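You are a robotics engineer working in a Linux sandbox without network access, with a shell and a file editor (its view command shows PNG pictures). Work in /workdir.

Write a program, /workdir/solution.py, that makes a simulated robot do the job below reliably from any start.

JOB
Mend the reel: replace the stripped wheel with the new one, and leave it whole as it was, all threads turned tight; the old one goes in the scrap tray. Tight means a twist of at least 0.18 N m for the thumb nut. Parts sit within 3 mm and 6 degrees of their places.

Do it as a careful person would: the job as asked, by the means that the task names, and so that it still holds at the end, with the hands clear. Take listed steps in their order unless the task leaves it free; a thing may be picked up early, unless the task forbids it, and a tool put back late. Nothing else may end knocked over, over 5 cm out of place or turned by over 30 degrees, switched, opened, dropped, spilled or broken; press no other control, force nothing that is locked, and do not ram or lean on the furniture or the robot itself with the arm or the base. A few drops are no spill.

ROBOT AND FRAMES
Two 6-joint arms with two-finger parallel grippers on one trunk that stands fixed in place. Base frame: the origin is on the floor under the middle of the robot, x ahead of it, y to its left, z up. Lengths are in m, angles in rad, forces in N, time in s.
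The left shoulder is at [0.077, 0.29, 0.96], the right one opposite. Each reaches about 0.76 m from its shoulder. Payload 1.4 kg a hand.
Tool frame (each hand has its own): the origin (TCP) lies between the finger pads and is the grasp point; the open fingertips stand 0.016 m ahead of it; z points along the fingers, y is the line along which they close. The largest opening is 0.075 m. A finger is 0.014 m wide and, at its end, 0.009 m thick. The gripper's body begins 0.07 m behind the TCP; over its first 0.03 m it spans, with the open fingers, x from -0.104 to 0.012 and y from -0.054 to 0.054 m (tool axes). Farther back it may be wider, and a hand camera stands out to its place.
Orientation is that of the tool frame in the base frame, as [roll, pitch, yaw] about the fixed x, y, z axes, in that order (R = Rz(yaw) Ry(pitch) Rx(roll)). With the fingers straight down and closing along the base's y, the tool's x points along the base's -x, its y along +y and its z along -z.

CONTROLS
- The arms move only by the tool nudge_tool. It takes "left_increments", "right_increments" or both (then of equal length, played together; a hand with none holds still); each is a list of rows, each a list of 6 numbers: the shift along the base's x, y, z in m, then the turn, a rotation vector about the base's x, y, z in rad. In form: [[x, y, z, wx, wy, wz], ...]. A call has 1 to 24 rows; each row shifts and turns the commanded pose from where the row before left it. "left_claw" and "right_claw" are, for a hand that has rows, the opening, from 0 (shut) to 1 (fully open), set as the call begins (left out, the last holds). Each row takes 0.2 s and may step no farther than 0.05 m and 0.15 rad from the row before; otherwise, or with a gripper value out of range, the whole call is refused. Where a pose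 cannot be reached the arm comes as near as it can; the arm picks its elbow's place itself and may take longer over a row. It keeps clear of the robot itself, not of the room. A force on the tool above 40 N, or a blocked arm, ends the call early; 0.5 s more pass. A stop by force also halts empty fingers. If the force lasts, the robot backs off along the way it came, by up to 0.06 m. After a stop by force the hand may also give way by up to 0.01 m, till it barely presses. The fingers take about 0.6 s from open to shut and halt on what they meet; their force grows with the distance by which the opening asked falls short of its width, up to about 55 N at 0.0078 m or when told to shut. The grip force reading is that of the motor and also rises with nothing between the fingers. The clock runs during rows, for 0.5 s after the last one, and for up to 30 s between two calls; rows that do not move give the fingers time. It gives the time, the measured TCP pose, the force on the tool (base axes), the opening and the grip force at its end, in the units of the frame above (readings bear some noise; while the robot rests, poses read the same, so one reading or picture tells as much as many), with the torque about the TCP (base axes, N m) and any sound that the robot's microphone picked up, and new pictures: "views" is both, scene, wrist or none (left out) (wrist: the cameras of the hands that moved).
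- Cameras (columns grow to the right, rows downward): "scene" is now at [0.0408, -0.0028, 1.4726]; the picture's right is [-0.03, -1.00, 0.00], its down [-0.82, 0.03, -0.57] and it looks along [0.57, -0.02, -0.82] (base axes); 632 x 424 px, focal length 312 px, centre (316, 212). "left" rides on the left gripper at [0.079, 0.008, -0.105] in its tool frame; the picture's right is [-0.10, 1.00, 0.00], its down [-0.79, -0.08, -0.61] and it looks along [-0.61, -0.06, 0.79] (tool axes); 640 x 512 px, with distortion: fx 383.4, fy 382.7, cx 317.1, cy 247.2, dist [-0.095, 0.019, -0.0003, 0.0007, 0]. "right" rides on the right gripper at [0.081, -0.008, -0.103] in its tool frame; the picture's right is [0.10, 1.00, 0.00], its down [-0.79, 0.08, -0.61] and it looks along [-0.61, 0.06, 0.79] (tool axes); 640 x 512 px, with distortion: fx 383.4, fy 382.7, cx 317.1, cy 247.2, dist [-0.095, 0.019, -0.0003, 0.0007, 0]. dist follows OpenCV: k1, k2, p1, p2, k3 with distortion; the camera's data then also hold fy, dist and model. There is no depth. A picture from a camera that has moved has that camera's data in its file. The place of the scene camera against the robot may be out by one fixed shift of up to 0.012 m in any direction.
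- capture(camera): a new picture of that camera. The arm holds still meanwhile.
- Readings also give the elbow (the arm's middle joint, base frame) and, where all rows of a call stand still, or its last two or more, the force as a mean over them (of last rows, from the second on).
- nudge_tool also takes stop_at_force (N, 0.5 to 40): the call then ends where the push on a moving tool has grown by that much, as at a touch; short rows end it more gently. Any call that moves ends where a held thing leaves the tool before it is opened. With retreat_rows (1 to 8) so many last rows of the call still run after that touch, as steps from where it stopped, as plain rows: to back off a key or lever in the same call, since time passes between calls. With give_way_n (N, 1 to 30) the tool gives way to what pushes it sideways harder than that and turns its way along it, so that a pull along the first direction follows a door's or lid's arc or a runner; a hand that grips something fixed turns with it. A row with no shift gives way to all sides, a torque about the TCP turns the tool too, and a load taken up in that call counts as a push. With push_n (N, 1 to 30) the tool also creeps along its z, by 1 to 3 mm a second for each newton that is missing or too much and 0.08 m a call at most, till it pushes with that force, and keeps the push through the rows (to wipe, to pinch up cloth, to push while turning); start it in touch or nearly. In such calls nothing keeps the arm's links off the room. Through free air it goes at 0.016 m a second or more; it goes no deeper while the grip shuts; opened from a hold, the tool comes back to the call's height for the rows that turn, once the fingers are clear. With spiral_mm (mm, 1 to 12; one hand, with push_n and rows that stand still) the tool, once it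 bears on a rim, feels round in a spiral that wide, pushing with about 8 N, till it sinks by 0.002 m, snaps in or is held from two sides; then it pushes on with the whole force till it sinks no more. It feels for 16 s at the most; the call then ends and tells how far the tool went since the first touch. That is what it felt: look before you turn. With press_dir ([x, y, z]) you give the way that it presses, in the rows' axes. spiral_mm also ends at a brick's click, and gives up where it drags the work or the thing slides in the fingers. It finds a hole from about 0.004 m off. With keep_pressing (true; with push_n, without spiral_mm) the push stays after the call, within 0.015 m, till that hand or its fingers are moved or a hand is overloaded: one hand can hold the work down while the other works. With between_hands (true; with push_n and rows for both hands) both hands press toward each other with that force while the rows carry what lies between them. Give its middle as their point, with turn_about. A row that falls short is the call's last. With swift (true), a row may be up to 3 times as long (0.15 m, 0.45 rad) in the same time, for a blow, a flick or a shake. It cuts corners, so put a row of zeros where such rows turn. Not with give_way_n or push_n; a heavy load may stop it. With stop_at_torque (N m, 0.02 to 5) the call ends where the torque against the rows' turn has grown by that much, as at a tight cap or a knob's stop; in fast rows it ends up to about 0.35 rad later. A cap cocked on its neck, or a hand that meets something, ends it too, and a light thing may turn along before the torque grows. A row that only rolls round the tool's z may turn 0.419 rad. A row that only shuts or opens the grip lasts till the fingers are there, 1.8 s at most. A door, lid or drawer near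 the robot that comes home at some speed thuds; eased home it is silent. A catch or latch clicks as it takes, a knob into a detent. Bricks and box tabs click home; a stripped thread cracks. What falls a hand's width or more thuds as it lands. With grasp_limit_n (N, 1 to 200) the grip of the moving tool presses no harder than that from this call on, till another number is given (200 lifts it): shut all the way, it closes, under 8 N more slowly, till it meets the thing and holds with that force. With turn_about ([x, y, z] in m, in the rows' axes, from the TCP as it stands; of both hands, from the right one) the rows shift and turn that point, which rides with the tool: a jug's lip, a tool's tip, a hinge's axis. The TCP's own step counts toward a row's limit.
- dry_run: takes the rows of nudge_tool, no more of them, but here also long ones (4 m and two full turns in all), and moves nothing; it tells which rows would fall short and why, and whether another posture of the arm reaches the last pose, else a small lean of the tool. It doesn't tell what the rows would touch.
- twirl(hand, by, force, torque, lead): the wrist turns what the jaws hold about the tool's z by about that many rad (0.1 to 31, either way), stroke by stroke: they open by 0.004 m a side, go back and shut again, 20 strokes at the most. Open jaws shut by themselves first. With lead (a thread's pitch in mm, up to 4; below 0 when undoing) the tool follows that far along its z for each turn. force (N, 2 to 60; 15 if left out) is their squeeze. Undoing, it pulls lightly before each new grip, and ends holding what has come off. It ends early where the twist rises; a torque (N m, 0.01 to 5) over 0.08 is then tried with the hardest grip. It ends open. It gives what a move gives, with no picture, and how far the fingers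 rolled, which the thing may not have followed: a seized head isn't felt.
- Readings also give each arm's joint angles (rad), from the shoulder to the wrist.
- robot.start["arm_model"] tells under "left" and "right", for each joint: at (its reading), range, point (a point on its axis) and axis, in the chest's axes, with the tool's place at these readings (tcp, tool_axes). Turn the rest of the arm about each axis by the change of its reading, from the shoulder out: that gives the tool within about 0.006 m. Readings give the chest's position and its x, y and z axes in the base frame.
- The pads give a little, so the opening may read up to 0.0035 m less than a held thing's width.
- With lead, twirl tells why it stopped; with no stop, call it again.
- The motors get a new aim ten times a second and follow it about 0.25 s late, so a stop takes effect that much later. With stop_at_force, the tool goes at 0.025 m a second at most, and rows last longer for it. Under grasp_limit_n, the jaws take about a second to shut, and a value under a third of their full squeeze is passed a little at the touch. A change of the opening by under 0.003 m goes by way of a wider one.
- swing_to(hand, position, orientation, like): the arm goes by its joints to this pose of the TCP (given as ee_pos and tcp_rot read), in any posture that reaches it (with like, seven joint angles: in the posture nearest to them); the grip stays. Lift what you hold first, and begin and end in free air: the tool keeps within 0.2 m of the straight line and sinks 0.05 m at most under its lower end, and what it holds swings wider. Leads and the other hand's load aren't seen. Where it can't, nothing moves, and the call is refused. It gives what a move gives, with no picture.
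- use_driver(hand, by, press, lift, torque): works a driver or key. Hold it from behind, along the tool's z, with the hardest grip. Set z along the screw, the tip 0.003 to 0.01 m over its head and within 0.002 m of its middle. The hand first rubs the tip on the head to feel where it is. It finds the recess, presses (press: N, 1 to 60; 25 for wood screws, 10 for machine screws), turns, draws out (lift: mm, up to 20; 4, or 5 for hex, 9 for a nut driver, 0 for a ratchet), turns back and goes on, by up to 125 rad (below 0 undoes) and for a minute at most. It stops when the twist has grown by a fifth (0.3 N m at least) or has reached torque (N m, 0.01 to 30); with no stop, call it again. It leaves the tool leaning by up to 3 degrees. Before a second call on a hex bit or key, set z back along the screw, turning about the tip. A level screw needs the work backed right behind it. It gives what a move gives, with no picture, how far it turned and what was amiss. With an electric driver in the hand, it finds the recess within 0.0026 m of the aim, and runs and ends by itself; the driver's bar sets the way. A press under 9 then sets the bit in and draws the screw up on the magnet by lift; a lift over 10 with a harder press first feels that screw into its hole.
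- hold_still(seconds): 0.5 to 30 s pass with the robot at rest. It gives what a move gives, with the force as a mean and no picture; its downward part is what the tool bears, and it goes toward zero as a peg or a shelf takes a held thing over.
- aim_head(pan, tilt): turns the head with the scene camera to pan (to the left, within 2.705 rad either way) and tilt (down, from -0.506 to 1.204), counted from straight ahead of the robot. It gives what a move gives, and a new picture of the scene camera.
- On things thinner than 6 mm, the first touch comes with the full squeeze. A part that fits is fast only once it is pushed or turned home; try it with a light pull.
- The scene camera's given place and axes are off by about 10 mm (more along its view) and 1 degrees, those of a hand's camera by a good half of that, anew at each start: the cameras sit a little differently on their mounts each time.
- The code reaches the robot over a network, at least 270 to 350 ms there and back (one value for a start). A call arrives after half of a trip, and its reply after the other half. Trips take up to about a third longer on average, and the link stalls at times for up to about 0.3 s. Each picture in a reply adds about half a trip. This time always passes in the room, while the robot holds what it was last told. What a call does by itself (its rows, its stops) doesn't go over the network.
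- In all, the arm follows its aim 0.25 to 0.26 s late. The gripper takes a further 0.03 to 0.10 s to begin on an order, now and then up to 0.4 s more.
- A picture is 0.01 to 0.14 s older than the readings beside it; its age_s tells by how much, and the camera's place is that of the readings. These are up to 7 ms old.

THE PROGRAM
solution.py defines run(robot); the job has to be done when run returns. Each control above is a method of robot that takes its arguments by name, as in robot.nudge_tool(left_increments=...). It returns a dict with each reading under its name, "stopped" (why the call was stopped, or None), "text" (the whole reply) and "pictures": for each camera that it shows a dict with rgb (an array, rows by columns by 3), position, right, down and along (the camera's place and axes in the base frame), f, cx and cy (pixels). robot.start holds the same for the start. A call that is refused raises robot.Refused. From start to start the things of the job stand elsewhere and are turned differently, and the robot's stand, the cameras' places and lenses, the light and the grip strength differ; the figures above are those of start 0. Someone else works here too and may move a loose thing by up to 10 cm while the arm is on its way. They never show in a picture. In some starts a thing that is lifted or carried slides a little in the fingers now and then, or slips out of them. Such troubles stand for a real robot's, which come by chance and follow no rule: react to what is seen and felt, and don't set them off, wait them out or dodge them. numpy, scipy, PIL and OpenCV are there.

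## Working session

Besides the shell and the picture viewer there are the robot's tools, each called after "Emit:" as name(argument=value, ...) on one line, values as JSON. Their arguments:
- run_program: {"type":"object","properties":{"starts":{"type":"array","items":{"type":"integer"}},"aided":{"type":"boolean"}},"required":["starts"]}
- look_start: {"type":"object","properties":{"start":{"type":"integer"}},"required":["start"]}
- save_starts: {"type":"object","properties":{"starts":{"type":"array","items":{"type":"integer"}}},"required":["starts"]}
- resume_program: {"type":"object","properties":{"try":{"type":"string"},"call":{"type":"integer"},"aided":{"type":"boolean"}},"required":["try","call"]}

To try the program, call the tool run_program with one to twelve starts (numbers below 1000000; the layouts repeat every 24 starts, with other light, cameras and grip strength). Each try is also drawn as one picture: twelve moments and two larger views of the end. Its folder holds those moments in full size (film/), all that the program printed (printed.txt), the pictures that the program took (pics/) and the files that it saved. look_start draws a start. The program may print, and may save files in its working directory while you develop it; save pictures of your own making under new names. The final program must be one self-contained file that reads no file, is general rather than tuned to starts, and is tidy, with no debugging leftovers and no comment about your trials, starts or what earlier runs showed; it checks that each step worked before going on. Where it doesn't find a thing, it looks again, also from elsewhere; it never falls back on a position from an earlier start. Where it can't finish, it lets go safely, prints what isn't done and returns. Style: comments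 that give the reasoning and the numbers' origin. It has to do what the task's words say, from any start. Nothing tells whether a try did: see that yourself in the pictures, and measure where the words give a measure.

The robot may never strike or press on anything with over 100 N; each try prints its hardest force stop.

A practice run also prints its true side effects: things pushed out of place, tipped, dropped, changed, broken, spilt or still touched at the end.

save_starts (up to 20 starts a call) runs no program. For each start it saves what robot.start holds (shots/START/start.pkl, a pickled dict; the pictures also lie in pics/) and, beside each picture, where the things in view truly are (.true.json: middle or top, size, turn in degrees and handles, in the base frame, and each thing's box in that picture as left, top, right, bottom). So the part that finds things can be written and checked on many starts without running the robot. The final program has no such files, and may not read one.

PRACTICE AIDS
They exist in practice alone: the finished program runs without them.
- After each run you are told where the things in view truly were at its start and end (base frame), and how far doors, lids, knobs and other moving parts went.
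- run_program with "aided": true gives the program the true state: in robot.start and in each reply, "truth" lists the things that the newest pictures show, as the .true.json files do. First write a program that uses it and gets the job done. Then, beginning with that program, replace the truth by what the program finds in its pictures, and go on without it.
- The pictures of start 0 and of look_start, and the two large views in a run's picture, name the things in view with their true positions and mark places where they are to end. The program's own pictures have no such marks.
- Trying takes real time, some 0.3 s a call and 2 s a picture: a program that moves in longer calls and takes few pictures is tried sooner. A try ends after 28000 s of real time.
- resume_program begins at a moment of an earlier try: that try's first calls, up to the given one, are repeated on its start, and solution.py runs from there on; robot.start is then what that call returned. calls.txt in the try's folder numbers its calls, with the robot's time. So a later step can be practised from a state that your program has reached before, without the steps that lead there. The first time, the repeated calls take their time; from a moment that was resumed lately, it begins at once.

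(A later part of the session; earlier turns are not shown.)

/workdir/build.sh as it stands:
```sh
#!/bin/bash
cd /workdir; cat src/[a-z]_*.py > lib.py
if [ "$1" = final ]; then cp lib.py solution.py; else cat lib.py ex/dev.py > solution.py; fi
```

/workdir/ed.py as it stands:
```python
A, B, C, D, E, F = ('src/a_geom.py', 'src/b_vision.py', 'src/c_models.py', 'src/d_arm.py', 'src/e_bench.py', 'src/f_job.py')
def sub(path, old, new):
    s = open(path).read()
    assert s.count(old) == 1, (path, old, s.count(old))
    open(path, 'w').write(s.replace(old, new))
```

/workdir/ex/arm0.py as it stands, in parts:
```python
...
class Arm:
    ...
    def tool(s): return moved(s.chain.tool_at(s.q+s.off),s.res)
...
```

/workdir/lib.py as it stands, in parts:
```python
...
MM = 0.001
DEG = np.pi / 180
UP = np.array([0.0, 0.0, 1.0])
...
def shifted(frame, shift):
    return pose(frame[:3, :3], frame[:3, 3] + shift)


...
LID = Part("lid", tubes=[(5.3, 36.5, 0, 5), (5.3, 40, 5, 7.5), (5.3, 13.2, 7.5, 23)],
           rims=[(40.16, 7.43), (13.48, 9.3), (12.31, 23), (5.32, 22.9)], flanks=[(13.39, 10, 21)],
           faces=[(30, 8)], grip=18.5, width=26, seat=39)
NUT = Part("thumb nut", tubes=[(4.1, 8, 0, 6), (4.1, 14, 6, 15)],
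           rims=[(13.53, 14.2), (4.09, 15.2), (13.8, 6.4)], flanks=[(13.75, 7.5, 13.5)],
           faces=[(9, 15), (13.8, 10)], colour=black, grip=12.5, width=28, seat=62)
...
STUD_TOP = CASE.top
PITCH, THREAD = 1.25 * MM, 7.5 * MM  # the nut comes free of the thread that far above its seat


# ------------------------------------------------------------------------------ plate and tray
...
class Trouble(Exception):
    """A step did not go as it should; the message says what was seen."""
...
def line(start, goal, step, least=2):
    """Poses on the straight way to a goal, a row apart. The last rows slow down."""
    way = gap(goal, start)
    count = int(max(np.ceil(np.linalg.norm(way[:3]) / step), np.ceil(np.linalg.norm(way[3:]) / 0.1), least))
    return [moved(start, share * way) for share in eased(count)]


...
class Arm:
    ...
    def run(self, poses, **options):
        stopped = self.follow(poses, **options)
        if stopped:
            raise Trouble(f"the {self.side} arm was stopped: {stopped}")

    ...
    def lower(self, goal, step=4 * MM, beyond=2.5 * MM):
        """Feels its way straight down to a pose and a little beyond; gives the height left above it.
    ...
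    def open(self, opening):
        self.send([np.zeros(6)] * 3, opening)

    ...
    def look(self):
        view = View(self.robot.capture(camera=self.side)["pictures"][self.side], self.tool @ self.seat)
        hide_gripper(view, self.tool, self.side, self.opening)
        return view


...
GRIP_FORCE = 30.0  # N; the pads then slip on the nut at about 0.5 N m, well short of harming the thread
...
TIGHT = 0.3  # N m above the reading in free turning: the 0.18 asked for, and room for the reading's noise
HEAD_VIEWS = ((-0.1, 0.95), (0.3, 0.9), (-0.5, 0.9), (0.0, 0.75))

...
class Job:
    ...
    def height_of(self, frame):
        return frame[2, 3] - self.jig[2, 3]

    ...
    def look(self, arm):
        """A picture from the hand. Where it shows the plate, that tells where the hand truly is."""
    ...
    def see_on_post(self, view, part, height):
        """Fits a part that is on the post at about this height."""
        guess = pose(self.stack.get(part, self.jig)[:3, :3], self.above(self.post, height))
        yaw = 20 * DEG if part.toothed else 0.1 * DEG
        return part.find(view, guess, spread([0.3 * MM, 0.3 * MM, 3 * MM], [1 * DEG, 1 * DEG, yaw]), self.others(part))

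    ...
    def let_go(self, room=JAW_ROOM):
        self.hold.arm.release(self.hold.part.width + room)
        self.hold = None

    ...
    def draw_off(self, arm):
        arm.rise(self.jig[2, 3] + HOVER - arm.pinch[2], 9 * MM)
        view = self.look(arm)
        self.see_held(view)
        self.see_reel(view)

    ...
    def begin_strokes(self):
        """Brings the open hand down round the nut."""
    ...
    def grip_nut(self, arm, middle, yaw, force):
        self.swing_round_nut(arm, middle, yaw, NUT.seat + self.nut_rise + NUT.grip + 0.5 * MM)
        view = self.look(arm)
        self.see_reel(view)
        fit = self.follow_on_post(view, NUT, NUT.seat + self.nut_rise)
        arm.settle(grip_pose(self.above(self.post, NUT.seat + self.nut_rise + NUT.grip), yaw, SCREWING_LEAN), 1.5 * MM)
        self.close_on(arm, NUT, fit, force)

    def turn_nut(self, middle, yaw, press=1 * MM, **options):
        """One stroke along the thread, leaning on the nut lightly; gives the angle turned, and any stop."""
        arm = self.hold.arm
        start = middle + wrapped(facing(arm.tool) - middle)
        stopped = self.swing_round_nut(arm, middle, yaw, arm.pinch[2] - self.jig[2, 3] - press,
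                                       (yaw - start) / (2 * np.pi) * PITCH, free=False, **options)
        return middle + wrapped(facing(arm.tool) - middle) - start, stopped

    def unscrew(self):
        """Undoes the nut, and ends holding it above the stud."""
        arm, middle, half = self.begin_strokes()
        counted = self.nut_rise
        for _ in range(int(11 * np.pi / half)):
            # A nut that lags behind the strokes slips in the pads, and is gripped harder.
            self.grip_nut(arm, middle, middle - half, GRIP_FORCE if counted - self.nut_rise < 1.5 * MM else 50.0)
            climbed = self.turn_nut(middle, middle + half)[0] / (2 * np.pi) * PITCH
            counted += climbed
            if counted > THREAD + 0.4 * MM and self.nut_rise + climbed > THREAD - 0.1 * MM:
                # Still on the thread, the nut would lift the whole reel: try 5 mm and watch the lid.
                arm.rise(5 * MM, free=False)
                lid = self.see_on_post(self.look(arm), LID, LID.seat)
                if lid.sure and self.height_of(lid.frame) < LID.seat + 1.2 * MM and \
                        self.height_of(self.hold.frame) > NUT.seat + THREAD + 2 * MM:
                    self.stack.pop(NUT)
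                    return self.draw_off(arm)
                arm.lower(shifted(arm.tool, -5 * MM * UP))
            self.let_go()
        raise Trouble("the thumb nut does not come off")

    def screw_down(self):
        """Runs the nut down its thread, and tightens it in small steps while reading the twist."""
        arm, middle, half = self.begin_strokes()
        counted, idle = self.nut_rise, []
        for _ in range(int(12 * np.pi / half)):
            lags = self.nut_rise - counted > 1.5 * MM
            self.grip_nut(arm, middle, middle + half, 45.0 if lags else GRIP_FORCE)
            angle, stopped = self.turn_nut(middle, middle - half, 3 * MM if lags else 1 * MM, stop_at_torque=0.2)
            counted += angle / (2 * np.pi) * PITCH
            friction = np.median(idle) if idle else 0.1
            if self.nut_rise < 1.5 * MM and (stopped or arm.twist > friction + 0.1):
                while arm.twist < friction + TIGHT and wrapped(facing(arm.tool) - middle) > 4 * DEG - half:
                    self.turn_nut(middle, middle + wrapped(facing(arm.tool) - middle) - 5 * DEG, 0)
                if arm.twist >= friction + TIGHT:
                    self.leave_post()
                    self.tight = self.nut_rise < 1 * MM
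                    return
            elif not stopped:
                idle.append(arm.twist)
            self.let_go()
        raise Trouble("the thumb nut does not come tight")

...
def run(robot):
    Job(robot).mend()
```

```bash
cd /workdir && ls runs | tail -30 && for s in 0 1 2 9; do echo == $s; awk '/unscrew/{f=1} /draw_off|park/{if(f){exit}} f' runs/021_start$s/printed.txt | grep -E "turn_nut ->|fit thumb|fit lid.*|Trouble" | grep -v "fit lid" | cut -c1-190 | head -60; done
```

```text
014_start20
014_start21
014_start4
014_start7
014_start8
014_start9
015_start5
016_start5
017_start5
018_start5
019_start0
019_start11
019_start2
019_start7
020_start0
021_start0
021_start1
021_start10
021_start12
021_start13
021_start14
021_start2
021_start3
021_start4
021_start6
021_start8
021_start9
022_start13
022_start9
023_start9
== 0
[  13   38.4]     fit thumb nut      ok  n54 sh0.71 st1.5 at[ 0.03 -0.21 61.32] tilt[0.04 0.19] d[-0.01  0.02 -4.43]  T[490.  30. 809.] y-90 t0
[  17   44.6]     fit thumb nut      ok  n59 sh0.77 st0.3 at[ 0.02 -0.06 61.72] tilt[0.07 0.07] d[-0.01 -0.02  0.4 ]  T[490.  30. 809.] y-90 t0
[  20   53.3]   turn_nut -> (1.733, None)
[  24   59.4]     fit thumb nut      ok  n63 sh0.82 st0.4 at[-0.08 -1.17 62.03] tilt[-0.16  0.27] d[-0.02 -0.02  0.32]  T[490.  29. 810.] y9 t0
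[  26   66.4]   turn_nut -> (1.741, None)
[  30   73.1]     fit thumb nut      ok  n65 sh0.84 st0.4 at[-0.2  -1.49 62.44] tilt[0.18 0.25] d[-0.02 -0.02  0.4 ]  T[490.  29. 810.] y109 t0
[  32   80.1]   turn_nut -> (1.735, None)
[  36   86.5]     fit thumb nut      ok  n62 sh0.81 st0.5 at[-0.28 -1.81 62.72] tilt[-0.07  0.21] d[ 0.07 -0.02  0.28]  T[490.  29. 810.] y-152 t0
[  38   93.4]   turn_nut -> (1.739, None)
[  42  100.0]     fit thumb nut      ok  n68 sh0.88 st0.5 at[-0.2  -1.66 62.86] tilt[0.03 0.52] d[ 0.1  -0.    0.15]  T[490.  29. 811.] y-54 t0
[  44  107.0]   turn_nut -> (1.738, None)
[  48  113.5]     fit thumb nut      ok  n64 sh0.83 st0.5 at[-0.22 -1.84 63.14] tilt[0.32 0.29] d[ 0.06 -0.02  0.27]  T[490.  29. 811.] y46 t0
[  50  120.7]   turn_nut -> (1.745, None)
[  54  127.2]     fit thumb nut      ok  n68 sh0.88 st0.5 at[-0.14 -1.94 63.48] tilt[0.34 0.38] d[ 0.15 -0.    0.35]  T[490.  29. 812.] y146 t0
[  56  134.5]   turn_nut -> (1.743, None)
[  60  141.1]     fit thumb nut      ok  n67 sh0.87 st0.9 at[-0.13 -1.91 64.09] tilt[-0.29  0.33] d[-0.18 -0.02  0.61]  T[490.  29. 812.] y-115 t0
[  62  148.6]   turn_nut -> (1.738, None)
[  66  155.1]     fit thumb nut      ok  n61 sh0.79 st0.8 at[-0.16 -1.76 64.25] tilt[-0.46  0.11] d[-0.22 -0.03  0.15]  T[490.  29. 812.] y-16 t0
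[  68  161.9]   turn_nut -> (1.741, None)
[  72  168.4]     fit thumb nut      ok  n61 sh0.79 st0.3 at[-0.08 -1.66 64.57] tilt[-0.38  0.06] d[-0.06 -0.02  0.32]  T[490.  29. 813.] y84 t0
[  74  175.3]   turn_nut -> (1.736, None)
[  78  181.9]     fit thumb nut      ok  n63 sh0.82 st0.3 at[ 0.02 -1.79 64.91] tilt[-0.48  0.01] d[-0.01 -0.03  0.34]  T[490.  29. 813.] y-176 t0
[  80  189.0]   turn_nut -> (1.732, None)
[  84  195.5]     fit thumb nut      ok  n58 sh0.75 st0.4 at[ 0.05 -1.8  65.22] tilt[-0.62  0.02] d[-0.05 -0.03  0.31]  T[490.  29. 813.] y-77 t0
[  86  202.5]   turn_nut -> (1.736, None)
[  90  209.0]     fit thumb nut      ok  n67 sh0.87 st0.6 at[-0.33 -2.08 65.62] tilt[-0.03 -0.02] d[0.05 0.   0.4 ]  T[490.  29. 814.] y22 t0
[  92  215.8]   turn_nut -> (1.741, None)
[  96  222.3]     fit thumb nut      ok  n65 sh0.86 st1.2 at[ 0.24 -1.5  66.27] tilt[-0.42 -0.13] d[-0.32 -0.05  0.66]  T[490.  29. 814.] y121 t0
[  99  231.1]   turn_nut -> (1.739, None)
[ 103  237.8]     fit thumb nut      ok  n69 sh0.90 st1.0 at[ 0.07 -1.78 66.62] tilt[-0.86 -0.08] d[-0.26 -0.04  0.34]  T[490.  29. 814.] y-139 t0
[ 107  248.7]   turn_nut -> (1.739, None)
[ 111  255.3]     fit thumb nut      ok  n63 sh0.82 st0.8 at[ 0.06 -1.81 66.83] tilt[-0.81  0.08] d[-0.23 -0.04  0.21]  T[490.  29. 815.] y-40 t0
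[ 113  262.6]   turn_nut -> (1.737, None)
[ 117  269.1]     fit thumb nut      ok  n65 sh0.84 st0.8 at[ 0.13 -1.3  66.97] tilt[-0.84 -0.06] d[-0.22 -0.05  0.13]  T[490.  29. 815.] y60 t0
[ 119  276.3]   turn_nut -> (1.738, None)
[ 123  282.9]     fit thumb nut      ok  n65 sh0.84 st0.3 at[ 0.02 -1.88 67.49] tilt[-0.59  0.05] d[-0.01 -0.01  0.53]  T[490.  29. 815.] y159 t0
[ 125  290.1]   turn_nut -> (1.733, None)
[ 129  296.6]     fit thumb nut      ok  n65 sh0.84 st0.3 at[-0.34 -2.1  67.7 ] tilt[-0.51  0.14] d[0.08 0.   0.2 ]  T[490.  29. 816.] y-102 t0
[ 131  303.8]   turn_nut -> (1.739, None)
[ 135  310.3]     fit thumb nut      ok  n66 sh0.87 st1.0 at[-0.19 -2.07 68.02] tilt[0.2  0.25] d[0.2  0.02 0.32]  T[490.  29. 816.] y-3 t0
[ 137  317.5]   turn_nut -> (1.741, None)
[ 141  324.2]     fit thumb nut      ok  n69 sh0.91 st0.9 at[-0.34 -1.66 68.2 ] tilt[0.79 0.38] d[0.18 0.   0.19]  T[490.  29. 816.] y97 t0
[ 143  331.5]   turn_nut -> (1.740, None)
[ 147  338.1]     fit thumb nut      ok  n70 sh0.92 st0.6 at[-0.23 -1.91 68.64] tilt[0.49 0.24] d[0.14 0.   0.44]  T[490.  29. 817.] y-164 t0
[ 149  345.4]   turn_nut -> (1.744, None)
[ 153  351.7]     fit thumb nut      ok  n62 sh0.81 st1.9 at[-0.16 -1.47 69.34] tilt[-0.22  0.06] d[-0.49 -0.07  0.7 ]  T[490.  28. 817.] y-64 t0
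[ 155  359.2]   turn_nut -> (1.743, None)
[ 159  365.8]     fit thumb nut      ok  n67 sh0.87 st1.0 at[ 0.03 -1.72 69.2 ] tilt[-0.36 -0.01] d[-0.27 -0.05 -0.15]  T[490.  28. 817.] y37 t0
[ 161  373.1]   turn_nut -> (1.744, None)
[ 165  379.7]     fit thumb nut      ok  n64 sh0.83 st1.4 at[ 0.01 -1.78 69.33] tilt[-0.87 -0.  ] d[-0.37 -0.05  0.13]  T[490.  28. 817.] y139 t0
[ 167  387.0]   turn_nut -> (1.747, None)
== 1
[  13   37.0]     fit thumb nut      ok  n64 sh0.84 st1.4 at[ 0.3  -0.09 61.72] tilt[ 0.04 -0.39] d[-0.03 -0.05 -4.03]  T[490. -70. 809.] y-90 t0
[  18   45.5]     fit thumb nut      ok  n63 sh0.83 st0.5 at[ 0.21 -0.11 61.93] tilt[-0.16  0.01] d[-0.02  0.01  0.22]  T[490. -70. 809.] y-90 t0
[  21   56.2]   turn_nut -> (2.784, None)
[  25   64.3]     fit thumb nut      ok  n67 sh0.88 st0.7 at[-0.18 -1.55 62.4 ] tilt[-0.02  0.38] d[-0.08 -0.03  0.46]  T[490. -71. 810.] y69 t0
[  30   78.3]   turn_nut -> (2.788, None)
[  34   86.2]     fit thumb nut      ok  n66 sh0.87 st0.8 at[-0.45 -1.41 62.94] tilt[-0.47  0.55] d[0.11 0.11 0.54]  T[490. -71. 811.] y-131 t0
[  37   96.8]   turn_nut -> (2.790, None)
[  41  104.7]     fit thumb nut      ok  n66 sh0.87 st1.4 at[-0.39 -1.44 63.78] tilt[-0.31  1.03] d[0.28 0.26 0.84]  T[490. -71. 811.] y28 t0
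[  43  113.4]   turn_nut -> (2.786, None)
[  47  121.6]     fit thumb nut      ok  n64 sh0.84 st0.5 at[-0.35 -1.45 64.21] tilt[-0.65  0.85] d[-0.07 -0.05  0.43]  T[490. -71. 812.] y-172 t0
[  49  130.8]   turn_nut -> (2.783, None)
[  53  138.8]     fit thumb nut      ok  n65 sh0.86 st0.5 at[ 0.07 -1.39 64.83] tilt[-0.54  1.01] d[0.06 0.08 0.62]  T[490. -71. 812.] y-13 t0
[  55  147.5]   turn_nut -> (2.778, None)
[  59  155.7]     fit thumb nut      ok  n60 sh0.79 st1.0 at[-0.46 -1.49 65.41] tilt[-0.47  1.33] d[0.2  0.19 0.58]  T[490. -71. 813.] y146 t0
[  61  164.3]   turn_nut -> (2.783, None)
[  65  172.4]     fit thumb nut      ok  n62 sh0.82 st0.9 at[-0.36 -1.35 65.99] tilt[-0.19  1.35] d[0.18 0.17 0.58]  T[490. -71. 813.] y-55 t0
[  67  181.1]   turn_nut -> (2.789, None)
[  71  189.2]     fit thumb nut      ok  n68 sh0.89 st1.0 at[-0.41 -1.55 66.47] tilt[0.23 1.49] d[0.17 0.18 0.47]  T[490. -71. 814.] y105 t0
[  73  198.1]   turn_nut -> (2.785, None)
[  77  206.2]     fit thumb nut      ok  n68 sh0.89 st0.7 at[-0.5  -1.55 67.12] tilt[-0.01  1.37] d[0.09 0.11 0.65]  T[490. -71. 814.] y-95 t0
[  79  215.1]   turn_nut -> (2.791, None)
[  83  223.2]     fit thumb nut      ok  n64 sh0.84 st1.0 at[-0.5  -1.47 67.61] tilt[0.09 1.5 ] d[0.21 0.18 0.49]  T[490. -71. 815.] y64 t0
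[  85  231.9]   turn_nut -> (2.782, None)
[  89  240.1]     fit thumb nut      ok  n66 sh0.87 st0.5 at[-0.1  -2.04 68.39] tilt[-0.01  1.57] d[0.07 0.09 0.78]  T[490. -71. 816.] y-136 t0
[  91  248.7]   turn_nut -> (2.787, None)
[  95  256.8]     fit thumb nut      ok  n67 sh0.88 st0.7 at[-0.47 -1.24 68.74] tilt[0.25 1.46] d[0.12 0.12 0.35]  T[490. -71. 816.] y23 t0
[  97  265.6]   turn_nut -> (2.783, None)
[ 101  273.7]     fit thumb nut      ok  n64 sh0.84 st0.9 at[-0.66 -1.21 69.26] tilt[0.16 1.65] d[0.16 0.17 0.52]  T[490. -71. 817.] y-178 t0
[ 103  282.3]   turn_nut -> (2.791, None)
[ 107  290.2]     fit thumb nut      ok  n66 sh0.87 st1.4 at[-0.5  -1.15 69.68] tilt[0.47 1.9 ] d[0.3  0.26 0.41]  T[490. -71. 817.] y-18 t0
[ 109  298.9]   turn_nut -> (2.789, None)
== 2
[  13   38.7]     fit thumb nut      ok  n63 sh0.83 st1.4 at[-0.18 -0.09 61.8 ] tilt[-0.06  0.  ] d[-0.11 -0.03 -3.95]  T[490.  30. 809.] y-90 t0
[  18   47.4]     fit thumb nut      ok  n64 sh0.84 st0.9 at[-0.09  0.03 61.94] tilt[0.33 0.3 ] d[0.02 0.07 0.14]  T[490.  30. 809.] y-90 t0
[  20   56.6]   turn_nut -> (3.064, None)
[  24   65.0]     fit thumb nut      ok  n55 sh0.72 st0.5 at[-0.28 -1.33 62.54] tilt[0.17 0.33] d[-0.06  0.07  0.6 ]  T[490.  29. 810.] y86 t0
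[  26   74.2]   turn_nut -> (3.057, None)
[  30   82.8]     fit thumb nut      ok  n66 sh0.87 st1.3 at[-0.3  -1.52 63.01] tilt[0.47 0.99] d[-0.14  0.17  0.47]  T[490.  29. 811.] y-99 t0
[  32   92.1]   turn_nut -> (3.070, None)
[  36  100.6]     fit thumb nut      ok  n62 sh0.82 st1.3 at[-0.41 -1.82 63.57] tilt[0.17 1.22] d[-0.19  0.22  0.56]  T[490.  29. 811.] y76 t0
[  38  109.8]   turn_nut -> (3.070, None)
[  42  118.3]     fit thumb nut      ok  n61 sh0.80 st1.1 at[-0.36 -1.72 64.18] tilt[0.15 1.44] d[-0.19  0.2   0.61]  T[490.  29. 812.] y-108 t0
[  44  127.5]   turn_nut -> (3.064, None)
[  48  135.9]     fit thumb nut      ok  n65 sh0.86 st1.0 at[-0.34 -1.88 64.77] tilt[0.07 1.54] d[-0.17  0.18  0.59]  T[490.  29. 812.] y68 t0
[  50  144.9]   turn_nut -> (3.063, None)
[  54  153.4]     fit thumb nut      ok  n63 sh0.83 st1.0 at[-0.21 -1.5  65.36] tilt[0.18 1.65] d[-0.14  0.17  0.59]  T[490.  29. 813.] y-116 t0
[  56  162.5]   turn_nut -> (3.071, None)
[  60  170.9]     fit thumb nut      ok  n62 sh0.82 st0.9 at[-0.29 -1.46 66.11] tilt[0.11 1.36] d[-0.1   0.13  0.75]  T[490.  29. 814.] y60 t0
[  62  180.1]   turn_nut -> (3.064, None)
[  66  188.6]     fit thumb nut      ok  n67 sh0.88 st0.7 at[-0.29 -1.52 66.64] tilt[0.06 1.25] d[-0.06  0.1   0.52]  T[490.  29. 814.] y-125 t0
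[  68  197.7]   turn_nut -> (3.067, None)
[  72  206.0]     fit thumb nut      ok  n62 sh0.82 st1.2 at[-0.2  -1.8  67.38] tilt[-0.02  1.5 ] d[-0.24  0.22  0.74]  T[490.  29. 815.] y51 t0
[  74  215.2]   turn_nut -> (3.063, None)
[  78  223.6]     fit thumb nut      ok  n68 sh0.89 st0.7 at[-0.54 -1.79 67.75] tilt[-0.19  1.52] d[-0.14  0.13  0.38]  T[490.  29. 816.] y-134 t0
[  80  232.7]   turn_nut -> (3.062, None)
[  84  241.4]     fit thumb nut      ok  n65 sh0.86 st0.9 at[-0.52 -1.66 68.3 ] tilt[-0.09  1.59] d[-0.11  0.15  0.55]  T[490.  29. 816.] y42 t0
[  86  250.6]   turn_nut -> (3.064, None)
[  90  259.2]     fit thumb nut      ok  n65 sh0.86 st1.1 at[ 0.1  -1.65 69.22] tilt[-0.02  1.63] d[-0.17  0.19  0.92]  T[490.  29. 817.] y-143 t0
[  92  268.6]   turn_nut -> (3.070, None)
[  96  277.3]     fit thumb nut      ok  n65 sh0.86 st0.4 at[-0.26 -1.9  69.52] tilt[-0.05  1.32] d[0.   0.01 0.29]  T[490.  28. 817.] y33 t0
[  98  286.5]   turn_nut -> (3.063, None)
== 9
[  13   38.3]     fit thumb nut      ok  n55 sh0.72 st1.5 at[ 0.08 -0.04 61.65] tilt[-0.13 -0.39] d[-0.05 -0.03 -4.1 ]  T[490. -70. 809.] y-90 t0
[  17   45.6]     fit thumb nut      ok  n65 sh0.86 st0.8 at[-0.02 -0.2  61.89] tilt[-0.54  0.22] d[-0.03 -0.01  0.24]  T[490. -70. 809.] y-90 t0
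[  23   61.6]   turn_nut -> (3.069, None)
[  28   72.1]     fit thumb nut      ok  n68 sh0.89 st0.5 at[-0.23 -1.07 62.54] tilt[-0.82  0.27] d[-0.    0.02  0.65]  T[490. -71. 810.] y86 t0
[  30   81.4]   turn_nut -> (3.066, None)
[  34   90.0]     fit thumb nut      ok  n68 sh0.89 st0.6 at[-0.09 -1.16 63.26] tilt[-0.79  0.36] d[-0.14 -0.07  0.72]  T[490. -71. 811.] y-99 t0
[  36   99.2]   turn_nut -> (3.072, None)
[  40  108.7]     fit thumb nut      ok  n62 sh0.82 st0.8 at[ 0.12 -0.37 64.04] tilt[-0.93  0.34] d[-0.17 -0.08  0.78]  T[490. -70. 811.] y77 t0
[  42  118.1]   turn_nut -> (3.067, None)
[  46  127.4]     fit thumb nut      ok  n65 sh0.86 st0.8 at[-0.15 -0.98 64.49] tilt[-0.98  0.26] d[-0.21 -0.12  0.45]  T[490. -71. 812.] y-108 t0
[  48  136.6]   turn_nut -> (3.065, None)
[  52  146.2]     fit thumb nut      ok  n63 sh0.83 st0.5 at[-0.59 -0.13 65.21] tilt[-0.66  0.44] d[0.07 0.03 0.73]  T[489. -70. 812.] y67 t0
[  55  157.0]   turn_nut -> (3.068, None)
[  59  165.9]     fit thumb nut      ok  n64 sh0.84 st0.4 at[-0.24 -0.63 65.88] tilt[-0.52  0.41] d[0.04 0.04 0.67]  T[490. -71. 813.] y-117 t0
[  61  175.1]   turn_nut -> (3.063, None)
[  65  184.8]     fit thumb nut      ok  n69 sh0.91 st0.9 at[-0.2  -0.26 66.48] tilt[-0.6   0.38] d[-0.21 -0.12  0.6 ]  T[490. -71. 814.] y58 t0
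[  67  193.9]   turn_nut -> (3.066, None)
[  71  203.3]     fit thumb nut      ok  n70 sh0.92 st0.8 at[-0.05 -1.14 66.86] tilt[-0.75  0.32] d[-0.2  -0.11  0.37]  T[490. -71. 814.] y-126 t0
[  73  212.3]   turn_nut -> (3.064, None)
[  77  221.4]     fit thumb nut      ok  n68 sh0.89 st0.6 at[ 0.16 -0.3  67.36] tilt[-1.02  0.43] d[-0.07 -0.01  0.5 ]  T[490. -70. 815.] y49 t0
[  80  231.7]   turn_nut -> (3.067, None)
[  84  241.1]     fit thumb nut      ok  n65 sh0.86 st0.4 at[-0.26 -0.46 68.2 ] tilt[-0.77  0.54] d[-0.02 -0.02  0.83]  T[490. -71. 816.] y-136 t0
[  86  250.2]   turn_nut -> (3.069, None)
[  90  259.7]     fit thumb nut      ok  n65 sh0.86 st0.9 at[ 0.17 -0.68 68.7 ] tilt[-1.19  0.42] d[-0.2  -0.11  0.5 ]  T[490. -71. 816.] y39 t0
[  92  268.8]   turn_nut -> (3.067, None)
[  96  277.8]     fit thumb nut      ok  n68 sh0.89 st0.8 at[ 0.23 -0.94 69.35] tilt[-1.16  0.11] d[-0.18 -0.11  0.66]  T[490. -71. 817.] y-145 t0
[  98  286.9]   turn_nut -> (3.076, None)
[ 102  296.0]     fit thumb nut      ok  n65 sh0.86 st0.7 at[ 0.58 -0.15 69.66] tilt[-0.7   0.37] d[0.08 0.06 0.31]  T[491. -70. 817.] y31 t0
[ 104  305.3]   turn_nut -> (3.019, None)
[ 113  322.3]     fit thumb nut      ok  n65 sh0.86 st0.6 at[-0.25 -1.45 69.42] tilt[-0.34  0.67] d[ 0.04  0.05 -0.24]  T[490. -71. 817.] y35 t0
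Trouble: the thumb nut has slipped out of the fingers.
[ 123  340.6]     fit thumb nut      ok  n70 sh0.92 st1.3 at[-0.29 -1.61 69.76] tilt[-0.05 -0.17] d[ 0.04 -0.02  3.76]  T[490. -71. 817.] y32 t0
[ 128  356.0]     fit thumb nut      ok  n64 sh0.84 st1.4 at[-0.35 -1.55 69.69] tilt[ 0.11 -0.27] d[ 0.07 -0.06  3.94]  T[490. -71. 817.] y32 t0
[ 132  363.3]     fit thumb nut      ok  n68 sh0.89 st1.3 at[-0.27 -1.7  69.5 ] tilt[0.41 0.41] d[ 0.23  0.18 -0.19]  T[490. -71. 817.] y32 t0
Trouble: the thumb nut has slipped out of the fingers.
[ 143  384.8]     fit thumb nut      ok  n62 sh0.82 st1.3 at[-0.75 -1.47 69.63] tilt[-0.17  0.2 ] d[-0.04  0.1   3.63]  T[490. -71. 817.] y34 t0
[ 148  400.4]     fit thumb nut      ok  n65 sh0.86 st1.3 at[-0.52 -1.41 69.59] tilt[-0.25  0.49] d[0.   0.05 3.84]  T[490. -71. 817.] y34 t0
[ 152  407.8]     fit thumb nut      ok  n68 sh0.89 st1.0 at[-0.54 -1.36 69.23] tilt[0.14 0.92] d[ 0.16  0.13 -0.36]  T[490. -71. 817.] y34 t0
Trouble: the thumb nut has slipped out of the fingers.
[ 162  427.2]     fit thumb nut      ok  n69 sh0.91 st1.2 at[-0.22 -1.32 69.65] tilt[-0.01 -0.07] d[-0.    0.04  3.65]  T[490. -71. 817.] y28 t0
[ 167  442.8]     fit thumb nut      ok  n69 sh0.91 st1.3 at[-0.48 -1.23 69.5 ] tilt[ 0.1  -0.02] d[0.03 0.02 3.75]  T[490. -71. 817.] y28 t0
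[ 172  451.8]     fit thumb nut      ok  n69 sh0.91 st1.2 at[-0.48 -1.19 69.31] tilt[-0.1   0.55] d[ 0.15  0.15 -0.2 ]  T[490. -71. 817.] y28 t0
Trouble: the thumb nut has slipped out of the fingers.
[ 182  470.8]     fit thumb nut      ok  n67 sh0.88 st1.3 at[ 0.12 -1.4  69.33] tilt[-0.24 -0.05] d[-0.07  0.15  3.33]  T[490. -71. 817.] y30 t0
[ 187  486.2]     fit thumb nut      ok  n68 sh0.89 st1.3 at[-0.01 -1.35 69.23] tilt[-0.36  0.05] d[-0.07  0.16  3.48]  T[490. -71. 817.] y30 t0
[ 191  493.8]     fit thumb nut      ok  n68 sh0.89 st0.6 at[-0.1  -1.79 69.25] tilt[-0.44  0.61] d[-0.04 -0.01  0.02]  T[490. -71. 817.] y30 t0
Trouble: the thumb nut has slipped out of the fingers.
[ 202  514.5]     fit thumb nut      ok  n64 sh0.84 st1.2 at[-0.19 -1.47 69.27] tilt[-0.05 -0.13] d[ 0.05 -0.06  3.27]  T[490. -71. 817.] y33 t0
[ 207  530.2]     fit thumb nut      ok  n66 sh0.87 st1.2 at[-0.11 -1.35 69.37] tilt[-0.17 -0.16] d[ 0.07 -0.05  3.62]  T[490. -71. 817.] y33 t0
[ 211  537.7]     fit thumb nut      ok  n66 sh0.87 st0.6 at[-0.26 -1.54 69.36] tilt[-0.2   0.29] d[-0.02  0.02 -0.01]  T[490. -71. 817.] y33 t0
Trouble: the thumb nut has slipped out of the fingers.
[ 221  556.7]     fit thumb nut      ok  n69 sh0.91 st1.7 at[-0.17 -1.53 69.49] tilt[-0.53  0.28] d[-0.14  0.28  3.49]  T[490. -71. 817.] y33 t0
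[ 226  572.3]     fit thumb nut      ok  n67 sh0.88 st1.6 at[ 0.05 -1.64 69.58] tilt[-0.76  0.44] d[-0.12  0.24  3.83]  T[490. -71. 817.] y33 t0
[ 230  579.6]     fit thumb nut      ok  n66 sh0.87 st0.8 at[-0.19 -1.82 69.  ] tilt[-0.26  0.69] d[ 0.1   0.1  -0.58]  T[490. -71. 817.] y33 t0
Trouble: the thumb nut has slipped out of the fingers.
    raise Trouble(f"the {part.name} has slipped out of the fingers")
<run_path>.Trouble: the thumb nut has slipped out of the fingers
```

```bash
cd /workdir && cp -r src src_021 && cat > e1.py <<'EOF'
from ed import *
s = open(F).read()
a = s.index("    def unscrew(self):"); b = s.index("    def screw_down(self):")
s = s[:a] + '''    def nut_is_free(self):
        """Still on the thread, the nut takes the loose reel along: lifts it a little and watches the lid."""
        arm, start = self.hold.arm, self.hold.arm.tool
        for height in np.array([4.5, 6, 8, 10]) * MM:
            arm.run(line(arm.tool, shifted(start, height * UP), 4 * MM), free=False)
            risen = arm.tool[2, 3] - start[2, 3]
            if risen > 3.5 * MM:
                break
        lid = self.see_on_post(self.look(arm), LID, LID.seat + risen / 3)
        if lid.sure and risen > 2.5 * MM and self.height_of(lid.frame) - LID.seat < 0.3 * risen:
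            return True
        arm.lower(start)
        return False

    def unscrew(self):
        """Undoes the nut, and ends holding it above the stud."""
        arm, middle, half = self.begin_strokes()
        # The strokes count the nut's rise more finely than the camera sees it.
        counted, jammed = self.nut_rise if self.nut_rise > 1.5 * MM else 0.0, False
        for _ in range(int(11 * np.pi / half)):
            # A nut that lags behind the strokes slips in the pads, and is gripped harder.
            force = GRIP_FORCE if counted - self.nut_rise < 1.5 * MM else 50.0
            self.grip_nut(arm, middle, middle - half + bool(jammed) * CLEARING_TURN, force)
            if jammed:
                counted += self.turn_nut(middle, middle - half)[0] * LEAD
            # Gripped anew at the very end of the thread it may jam, so no stroke is to end just there.
            left = (THREAD - counted) / LEAD
            angle, jammed = self.turn_nut(middle, middle + (half if abs(left - 2 * half) > half / 2 else 0),
                                          **({"stop_at_torque": 0.2} if left < 2 * np.pi else {}))
            counted += angle * LEAD
            if counted > THREAD and self.nut_rise + angle * LEAD > THREAD - 1 * MM and not jammed:
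                if self.nut_is_free():
                    self.stack.pop(NUT)
                    return self.draw_off(arm)
                jammed = counted > THREAD + PITCH / 2
            self.let_go()
        raise Trouble("the thumb nut does not come off")

''' + s[b:]
open(F, 'w').write(s)
sub(F, "(yaw - start) / (2 * np.pi) * PITCH, free=False", "(yaw - start) * LEAD, free=False")
sub(F, "counted += angle / (2 * np.pi) * PITCH\n", "counted += angle * LEAD\n")
sub(F, "HEAD_VIEWS = ", "CLEARING_TURN = 50 * DEG  # a nut jammed on the start of its thread runs out again after this turn in\nHEAD_VIEWS = ")
sub(C, "the nut comes free of the thread that far above its seat\n", "the nut comes free of the thread that far above its seat\nLEAD = PITCH / (2 * np.pi)  # per rad\n")
EOF
python e1.py && sh build.sh && python -c "import lib" && echo ok
```

```text
ok
```

Emit:
run_program(starts=[9,15,16,17,18,19,20,21,22,23,1001,1002], aided=true)

```text
start 9: the program ran to its end; ended at 966 s after 389 calls; force stops 0; side effects: none; picture: runs/024_start9/film.png
truly, at the start (base frame, m): reel case middle [0.501, -0.07, 0.785], turned -90.0 degrees; new wheel middle [0.395, -0.055, 0.752], turned 39.0 degrees; reel lid middle [0.49, -0.07, 0.79], turned -90.0 degrees; thumb nut middle [0.49, -0.07, 0.809], turned -90.0 degrees; scrap tray top [0.6, 0.12, 0.744], turned -90.0 degrees; scrap tray middle [0.6, 0.12, 0.755], turned -90.0 degrees
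truly, at the end (base frame, m): reel case middle [0.501, -0.069, 0.785], turned -92.0 degrees; reel lid middle [0.49, -0.068, 0.79], turned -77.0 degrees; thumb nut middle [0.49, -0.069, 0.809], turned -81.0 degrees; stripped wheel middle [0.598, 0.121, 0.756], turned -66.0 degrees; scrap tray top [0.6, 0.12, 0.744], turned -90.0 degrees
[213] Trouble: the lid is not where it was.
[276] The thumb nut is held up 6 mm above its seat; lining it up again.

start 15: the program ran to its end; ended at 908 s after 375 calls; force stops 0; side effects: none; picture: runs/024_start15/film.png
truly, at the start (base frame, m): reel case middle [0.401, -0.17, 0.785], turned -90.0 degrees; new wheel middle [0.418, -0.375, 0.752], turned -134.0 degrees; reel lid middle [0.39, -0.17, 0.79], turned -90.0 degrees; thumb nut middle [0.39, -0.17, 0.809], turned -90.0 degrees; scrap tray top [0.5, 0.02, 0.744], turned -90.0 degrees; scrap tray middle [0.5, 0.02, 0.755], turned -90.0 degrees; leaflet middle [0.625, -0.333, 0.873], turned -92.0 degrees
truly, at the end (base frame, m): reel case middle [0.401, -0.169, 0.785], turned -92.0 degrees; new wheel middle [0.39, -0.169, 0.77], turned -95.0 degrees; reel lid middle [0.39, -0.169, 0.79], turned -89.0 degrees; thumb nut middle [0.39, -0.169, 0.809], turned -82.0 degrees; stripped wheel middle [0.486, 0.009, 0.756], turned -72.0 degrees; scrap tray top [0.5, 0.02, 0.744], turned -90.0 degrees; leaflet middle [0.625, -0.333, 0.873], turned -92.0 degrees

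start 16: the program ran to its end; ended at 903 s after 369 calls; force stops 0; side effects: none; picture: runs/024_start16/film.png
truly, at the start (base frame, m): reel case middle [0.451, -0.17, 0.785], turned -90.0 degrees; new wheel middle [0.488, -0.346, 0.752], turned 115.0 degrees; reel lid middle [0.44, -0.17, 0.79], turned -90.0 degrees; thumb nut middle [0.44, -0.17, 0.809], turned -90.0 degrees; scrap tray top [0.55, 0.02, 0.744], turned -90.0 degrees; scrap tray middle [0.55, 0.02, 0.755], turned -90.0 degrees
truly, at the end (base frame, m): reel case middle [0.451, -0.169, 0.785], turned -91.0 degrees; new wheel middle [0.44, -0.169, 0.77], turned 144.0 degrees; reel lid middle [0.44, -0.168, 0.79], turned -90.0 degrees; thumb nut middle [0.44, -0.169, 0.809], turned -81.0 degrees; stripped wheel middle [0.537, 0.011, 0.756], turned -73.0 degrees; scrap tray top [0.55, 0.02, 0.744], turned -90.0 degrees

start 17: the program ran to its end; ended at 985 s after 400 calls; force stops 0; side effects: none; picture: runs/024_start17/film.png
truly, at the start (base frame, m): reel case middle [0.501, -0.12, 0.785], turned -90.0 degrees; new wheel middle [0.613, -0.096, 0.752], turned -6.0 degrees; reel lid middle [0.49, -0.12, 0.79], turned -90.0 degrees; thumb nut middle [0.49, -0.12, 0.809], turned -90.0 degrees; scrap tray top [0.6, 0.07, 0.744], turned -90.0 degrees; scrap tray middle [0.6, 0.07, 0.755], turned -90.0 degrees
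truly, at the end (base frame, m): reel case middle [0.501, -0.119, 0.785], turned -91.0 degrees; new wheel middle [0.489, -0.119, 0.77], turned -29.0 degrees; reel lid middle [0.489, -0.119, 0.79], turned -92.0 degrees; thumb nut middle [0.49, -0.119, 0.809], turned -82.0 degrees; stripped wheel middle [0.584, 0.058, 0.756], turned -76.0 degrees; scrap tray top [0.6, 0.07, 0.744], turned -90.0 degrees

start 18: the program ran to its end; ended at 986 s after 427 calls; force stops 0; side effects: none; picture: runs/024_start18/film.png
truly, at the start (base frame, m): reel case middle [0.501, 0.03, 0.785], turned -90.0 degrees; new wheel middle [0.576, -0.165, 0.752], turned 174.0 degrees; reel lid middle [0.49, 0.03, 0.79], turned -90.0 degrees; thumb nut middle [0.49, 0.03, 0.809], turned -90.0 degrees; scrap tray top [0.6, 0.22, 0.744], turned -90.0 degrees; scrap tray middle [0.6, 0.22, 0.755], turned -90.0 degrees
truly, at the end (base frame, m): reel case middle [0.501, 0.031, 0.785], turned -91.0 degrees; reel lid middle [0.49, 0.031, 0.79], turned -89.0 degrees; thumb nut middle [0.49, 0.031, 0.809], turned -86.0 degrees; stripped wheel middle [0.587, 0.223, 0.756], turned -64.0 degrees; scrap tray top [0.6, 0.22, 0.744], turned -90.0 degrees; scrap tray middle [0.6, 0.22, 0.755], turned -90.0 degrees
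[200] The new wheel is held up 58 mm above its seat; lining it up again.

start 19: the program ran to its end; ended at 949 s after 392 calls; force stops 0; side effects: none; picture: runs/024_start19/film.png
truly, at the start (base frame, m): reel case middle [0.451, -0.17, 0.785], turned -90.0 degrees; new wheel middle [0.465, -0.35, 0.752], turned -17.0 degrees; reel lid middle [0.44, -0.17, 0.79], turned -90.0 degrees; thumb nut middle [0.44, -0.17, 0.809], turned -90.0 degrees; scrap tray top [0.55, 0.02, 0.744], turned -90.0 degrees; scrap tray middle [0.55, 0.02, 0.755], turned -90.0 degrees
truly, at the end (base frame, m): reel case middle [0.451, -0.169, 0.785], turned -92.0 degrees; new wheel middle [0.44, -0.169, 0.77], turned 1.0 degrees; reel lid middle [0.44, -0.169, 0.79], turned -90.0 degrees; thumb nut middle [0.44, -0.169, 0.809], turned -82.0 degrees; stripped wheel middle [0.542, 0.008, 0.756], turned -74.0 degrees; scrap tray top [0.55, 0.02, 0.744], turned -90.0 degrees

start 20: the program ran to its end; ended at 1121 s after 488 calls; force stops 0; side effects: none; picture: runs/024_start20/film.png
truly, at the start (base frame, m): reel case middle [0.501, 0.03, 0.785], turned -90.0 degrees; new wheel middle [0.623, 0.092, 0.752], turned 156.0 degrees; reel lid middle [0.49, 0.03, 0.79], turned -90.0 degrees; thumb nut middle [0.49, 0.03, 0.809], turned -90.0 degrees; scrap tray top [0.6, 0.22, 0.744], turned -90.0 degrees; scrap tray middle [0.6, 0.22, 0.755], turned -90.0 degrees
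truly, at the end (base frame, m): reel case middle [0.501, 0.031, 0.785], turned -92.0 degrees; reel lid middle [0.49, 0.031, 0.79], turned -94.0 degrees; thumb nut middle [0.49, 0.031, 0.809], turned -145.0 degrees; stripped wheel middle [0.586, 0.222, 0.756], turned -64.0 degrees; scrap tray top [0.6, 0.22, 0.744], turned -90.0 degrees
[269] The lid is held up 2 mm above its seat; lining it up again.
[287] The lid is held up 4 mm above its seat; lining it up again.

start 21: the program ran to its end; ended at 910 s after 376 calls; force stops 0; side effects: none; picture: runs/024_start21/film.png
truly, at the start (base frame, m): reel case middle [0.501, -0.17, 0.785], turned -90.0 degrees; new wheel middle [0.587, -0.262, 0.752], turned 101.0 degrees; reel lid middle [0.49, -0.17, 0.79], turned -90.0 degrees; thumb nut middle [0.49, -0.17, 0.809], turned -90.0 degrees; scrap tray top [0.6, 0.02, 0.744], turned -90.0 degrees; scrap tray middle [0.6, 0.02, 0.755], turned -90.0 degrees
truly, at the end (base frame, m): reel case middle [0.501, -0.169, 0.785], turned -92.0 degrees; new wheel middle [0.49, -0.168, 0.77], turned 104.0 degrees; reel lid middle [0.49, -0.168, 0.79], turned -90.0 degrees; thumb nut middle [0.49, -0.169, 0.809], turned -85.0 degrees; stripped wheel middle [0.581, 0.008, 0.756], turned -73.0 degrees; scrap tray top [0.6, 0.02, 0.744], turned -90.0 degrees

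start 22: the program ran to its end; ended at 984 s after 410 calls; force stops 0; side effects: none; picture: runs/024_start22/film.png
truly, at the start (base frame, m): reel case middle [0.501, -0.07, 0.785], turned -90.0 degrees; new wheel middle [0.502, -0.266, 0.752], turned 125.0 degrees; reel lid middle [0.49, -0.07, 0.79], turned -90.0 degrees; thumb nut middle [0.49, -0.07, 0.809], turned -90.0 degrees; scrap tray top [0.6, 0.12, 0.744], turned -90.0 degrees; scrap tray middle [0.6, 0.12, 0.755], turned -90.0 degrees
truly, at the end (base frame, m): reel case middle [0.501, -0.069, 0.785], turned -92.0 degrees; reel lid middle [0.49, -0.069, 0.79], turned -90.0 degrees; thumb nut middle [0.49, -0.069, 0.809], turned -137.0 degrees; stripped wheel middle [0.6, 0.119, 0.756], turned -63.0 degrees; scrap tray top [0.6, 0.12, 0.744], turned -90.0 degrees

start 23: the program ran to its end; ended at 885 s after 362 calls; force stops 0; side effects: none; picture: runs/024_start23/film.png
truly, at the start (base frame, m): reel case middle [0.451, -0.17, 0.785], turned -90.0 degrees; new wheel middle [0.511, -0.324, 0.752], turned -98.0 degrees; reel lid middle [0.44, -0.17, 0.79], turned -90.0 degrees; thumb nut middle [0.44, -0.17, 0.809], turned -90.0 degrees; scrap tray top [0.55, 0.02, 0.744], turned -90.0 degrees; scrap tray middle [0.55, 0.02, 0.755], turned -90.0 degrees; leaflet middle [0.743, -0.211, 0.873], turned -90.0 degrees
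truly, at the end (base frame, m): reel case middle [0.451, -0.169, 0.785], turned -92.0 degrees; new wheel middle [0.439, -0.169, 0.77], turned -73.0 degrees; reel lid middle [0.44, -0.168, 0.79], turned -89.0 degrees; thumb nut middle [0.44, -0.169, 0.809], turned -80.0 degrees; stripped wheel middle [0.529, 0.007, 0.756], turned -74.0 degrees; scrap tray top [0.55, 0.02, 0.744], turned -90.0 degrees

start 1001: the program ran to its end; ended at 942 s after 378 calls; force stops 0; side effects: none; picture: runs/024_start1001/film.png
truly, at the start (base frame, m): reel case middle [0.501, -0.12, 0.785], turned -90.0 degrees; new wheel middle [0.613, -0.096, 0.752], turned -6.0 degrees; reel lid middle [0.49, -0.12, 0.79], turned -90.0 degrees; thumb nut middle [0.49, -0.12, 0.809], turned -90.0 degrees; scrap tray top [0.6, 0.07, 0.744], turned -90.0 degrees; scrap tray middle [0.6, 0.07, 0.755], turned -90.0 degrees
truly, at the end (base frame, m): reel case middle [0.501, -0.119, 0.785], turned -92.0 degrees; new wheel middle [0.49, -0.118, 0.77], turned -38.0 degrees; reel lid middle [0.49, -0.119, 0.79], turned -89.0 degrees; thumb nut middle [0.49, -0.119, 0.809], turned -80.0 degrees; stripped wheel middle [0.578, 0.053, 0.756], turned -75.0 degrees; scrap tray top [0.6, 0.07, 0.744], turned -90.0 degrees

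start 1002: the program ran to its end; ended at 912 s after 376 calls; force stops 0; side effects: none; picture: runs/024_start1002/film.png
truly, at the start (base frame, m): reel case middle [0.501, 0.03, 0.785], turned -90.0 degrees; new wheel middle [0.576, -0.165, 0.752], turned 174.0 degrees; reel lid middle [0.49, 0.03, 0.79], turned -90.0 degrees; thumb nut middle [0.49, 0.03, 0.809], turned -90.0 degrees; scrap tray top [0.6, 0.22, 0.744], turned -90.0 degrees; scrap tray middle [0.6, 0.22, 0.755], turned -90.0 degrees
truly, at the end (base frame, m): reel case middle [0.501, 0.031, 0.785], turned -92.0 degrees; reel lid middle [0.49, 0.031, 0.79], turned -91.0 degrees; thumb nut middle [0.49, 0.031, 0.809], turned -129.0 degrees; stripped wheel middle [0.588, 0.222, 0.756], turned -64.0 degrees; scrap tray top [0.6, 0.22, 0.744], turned -90.0 degrees
```

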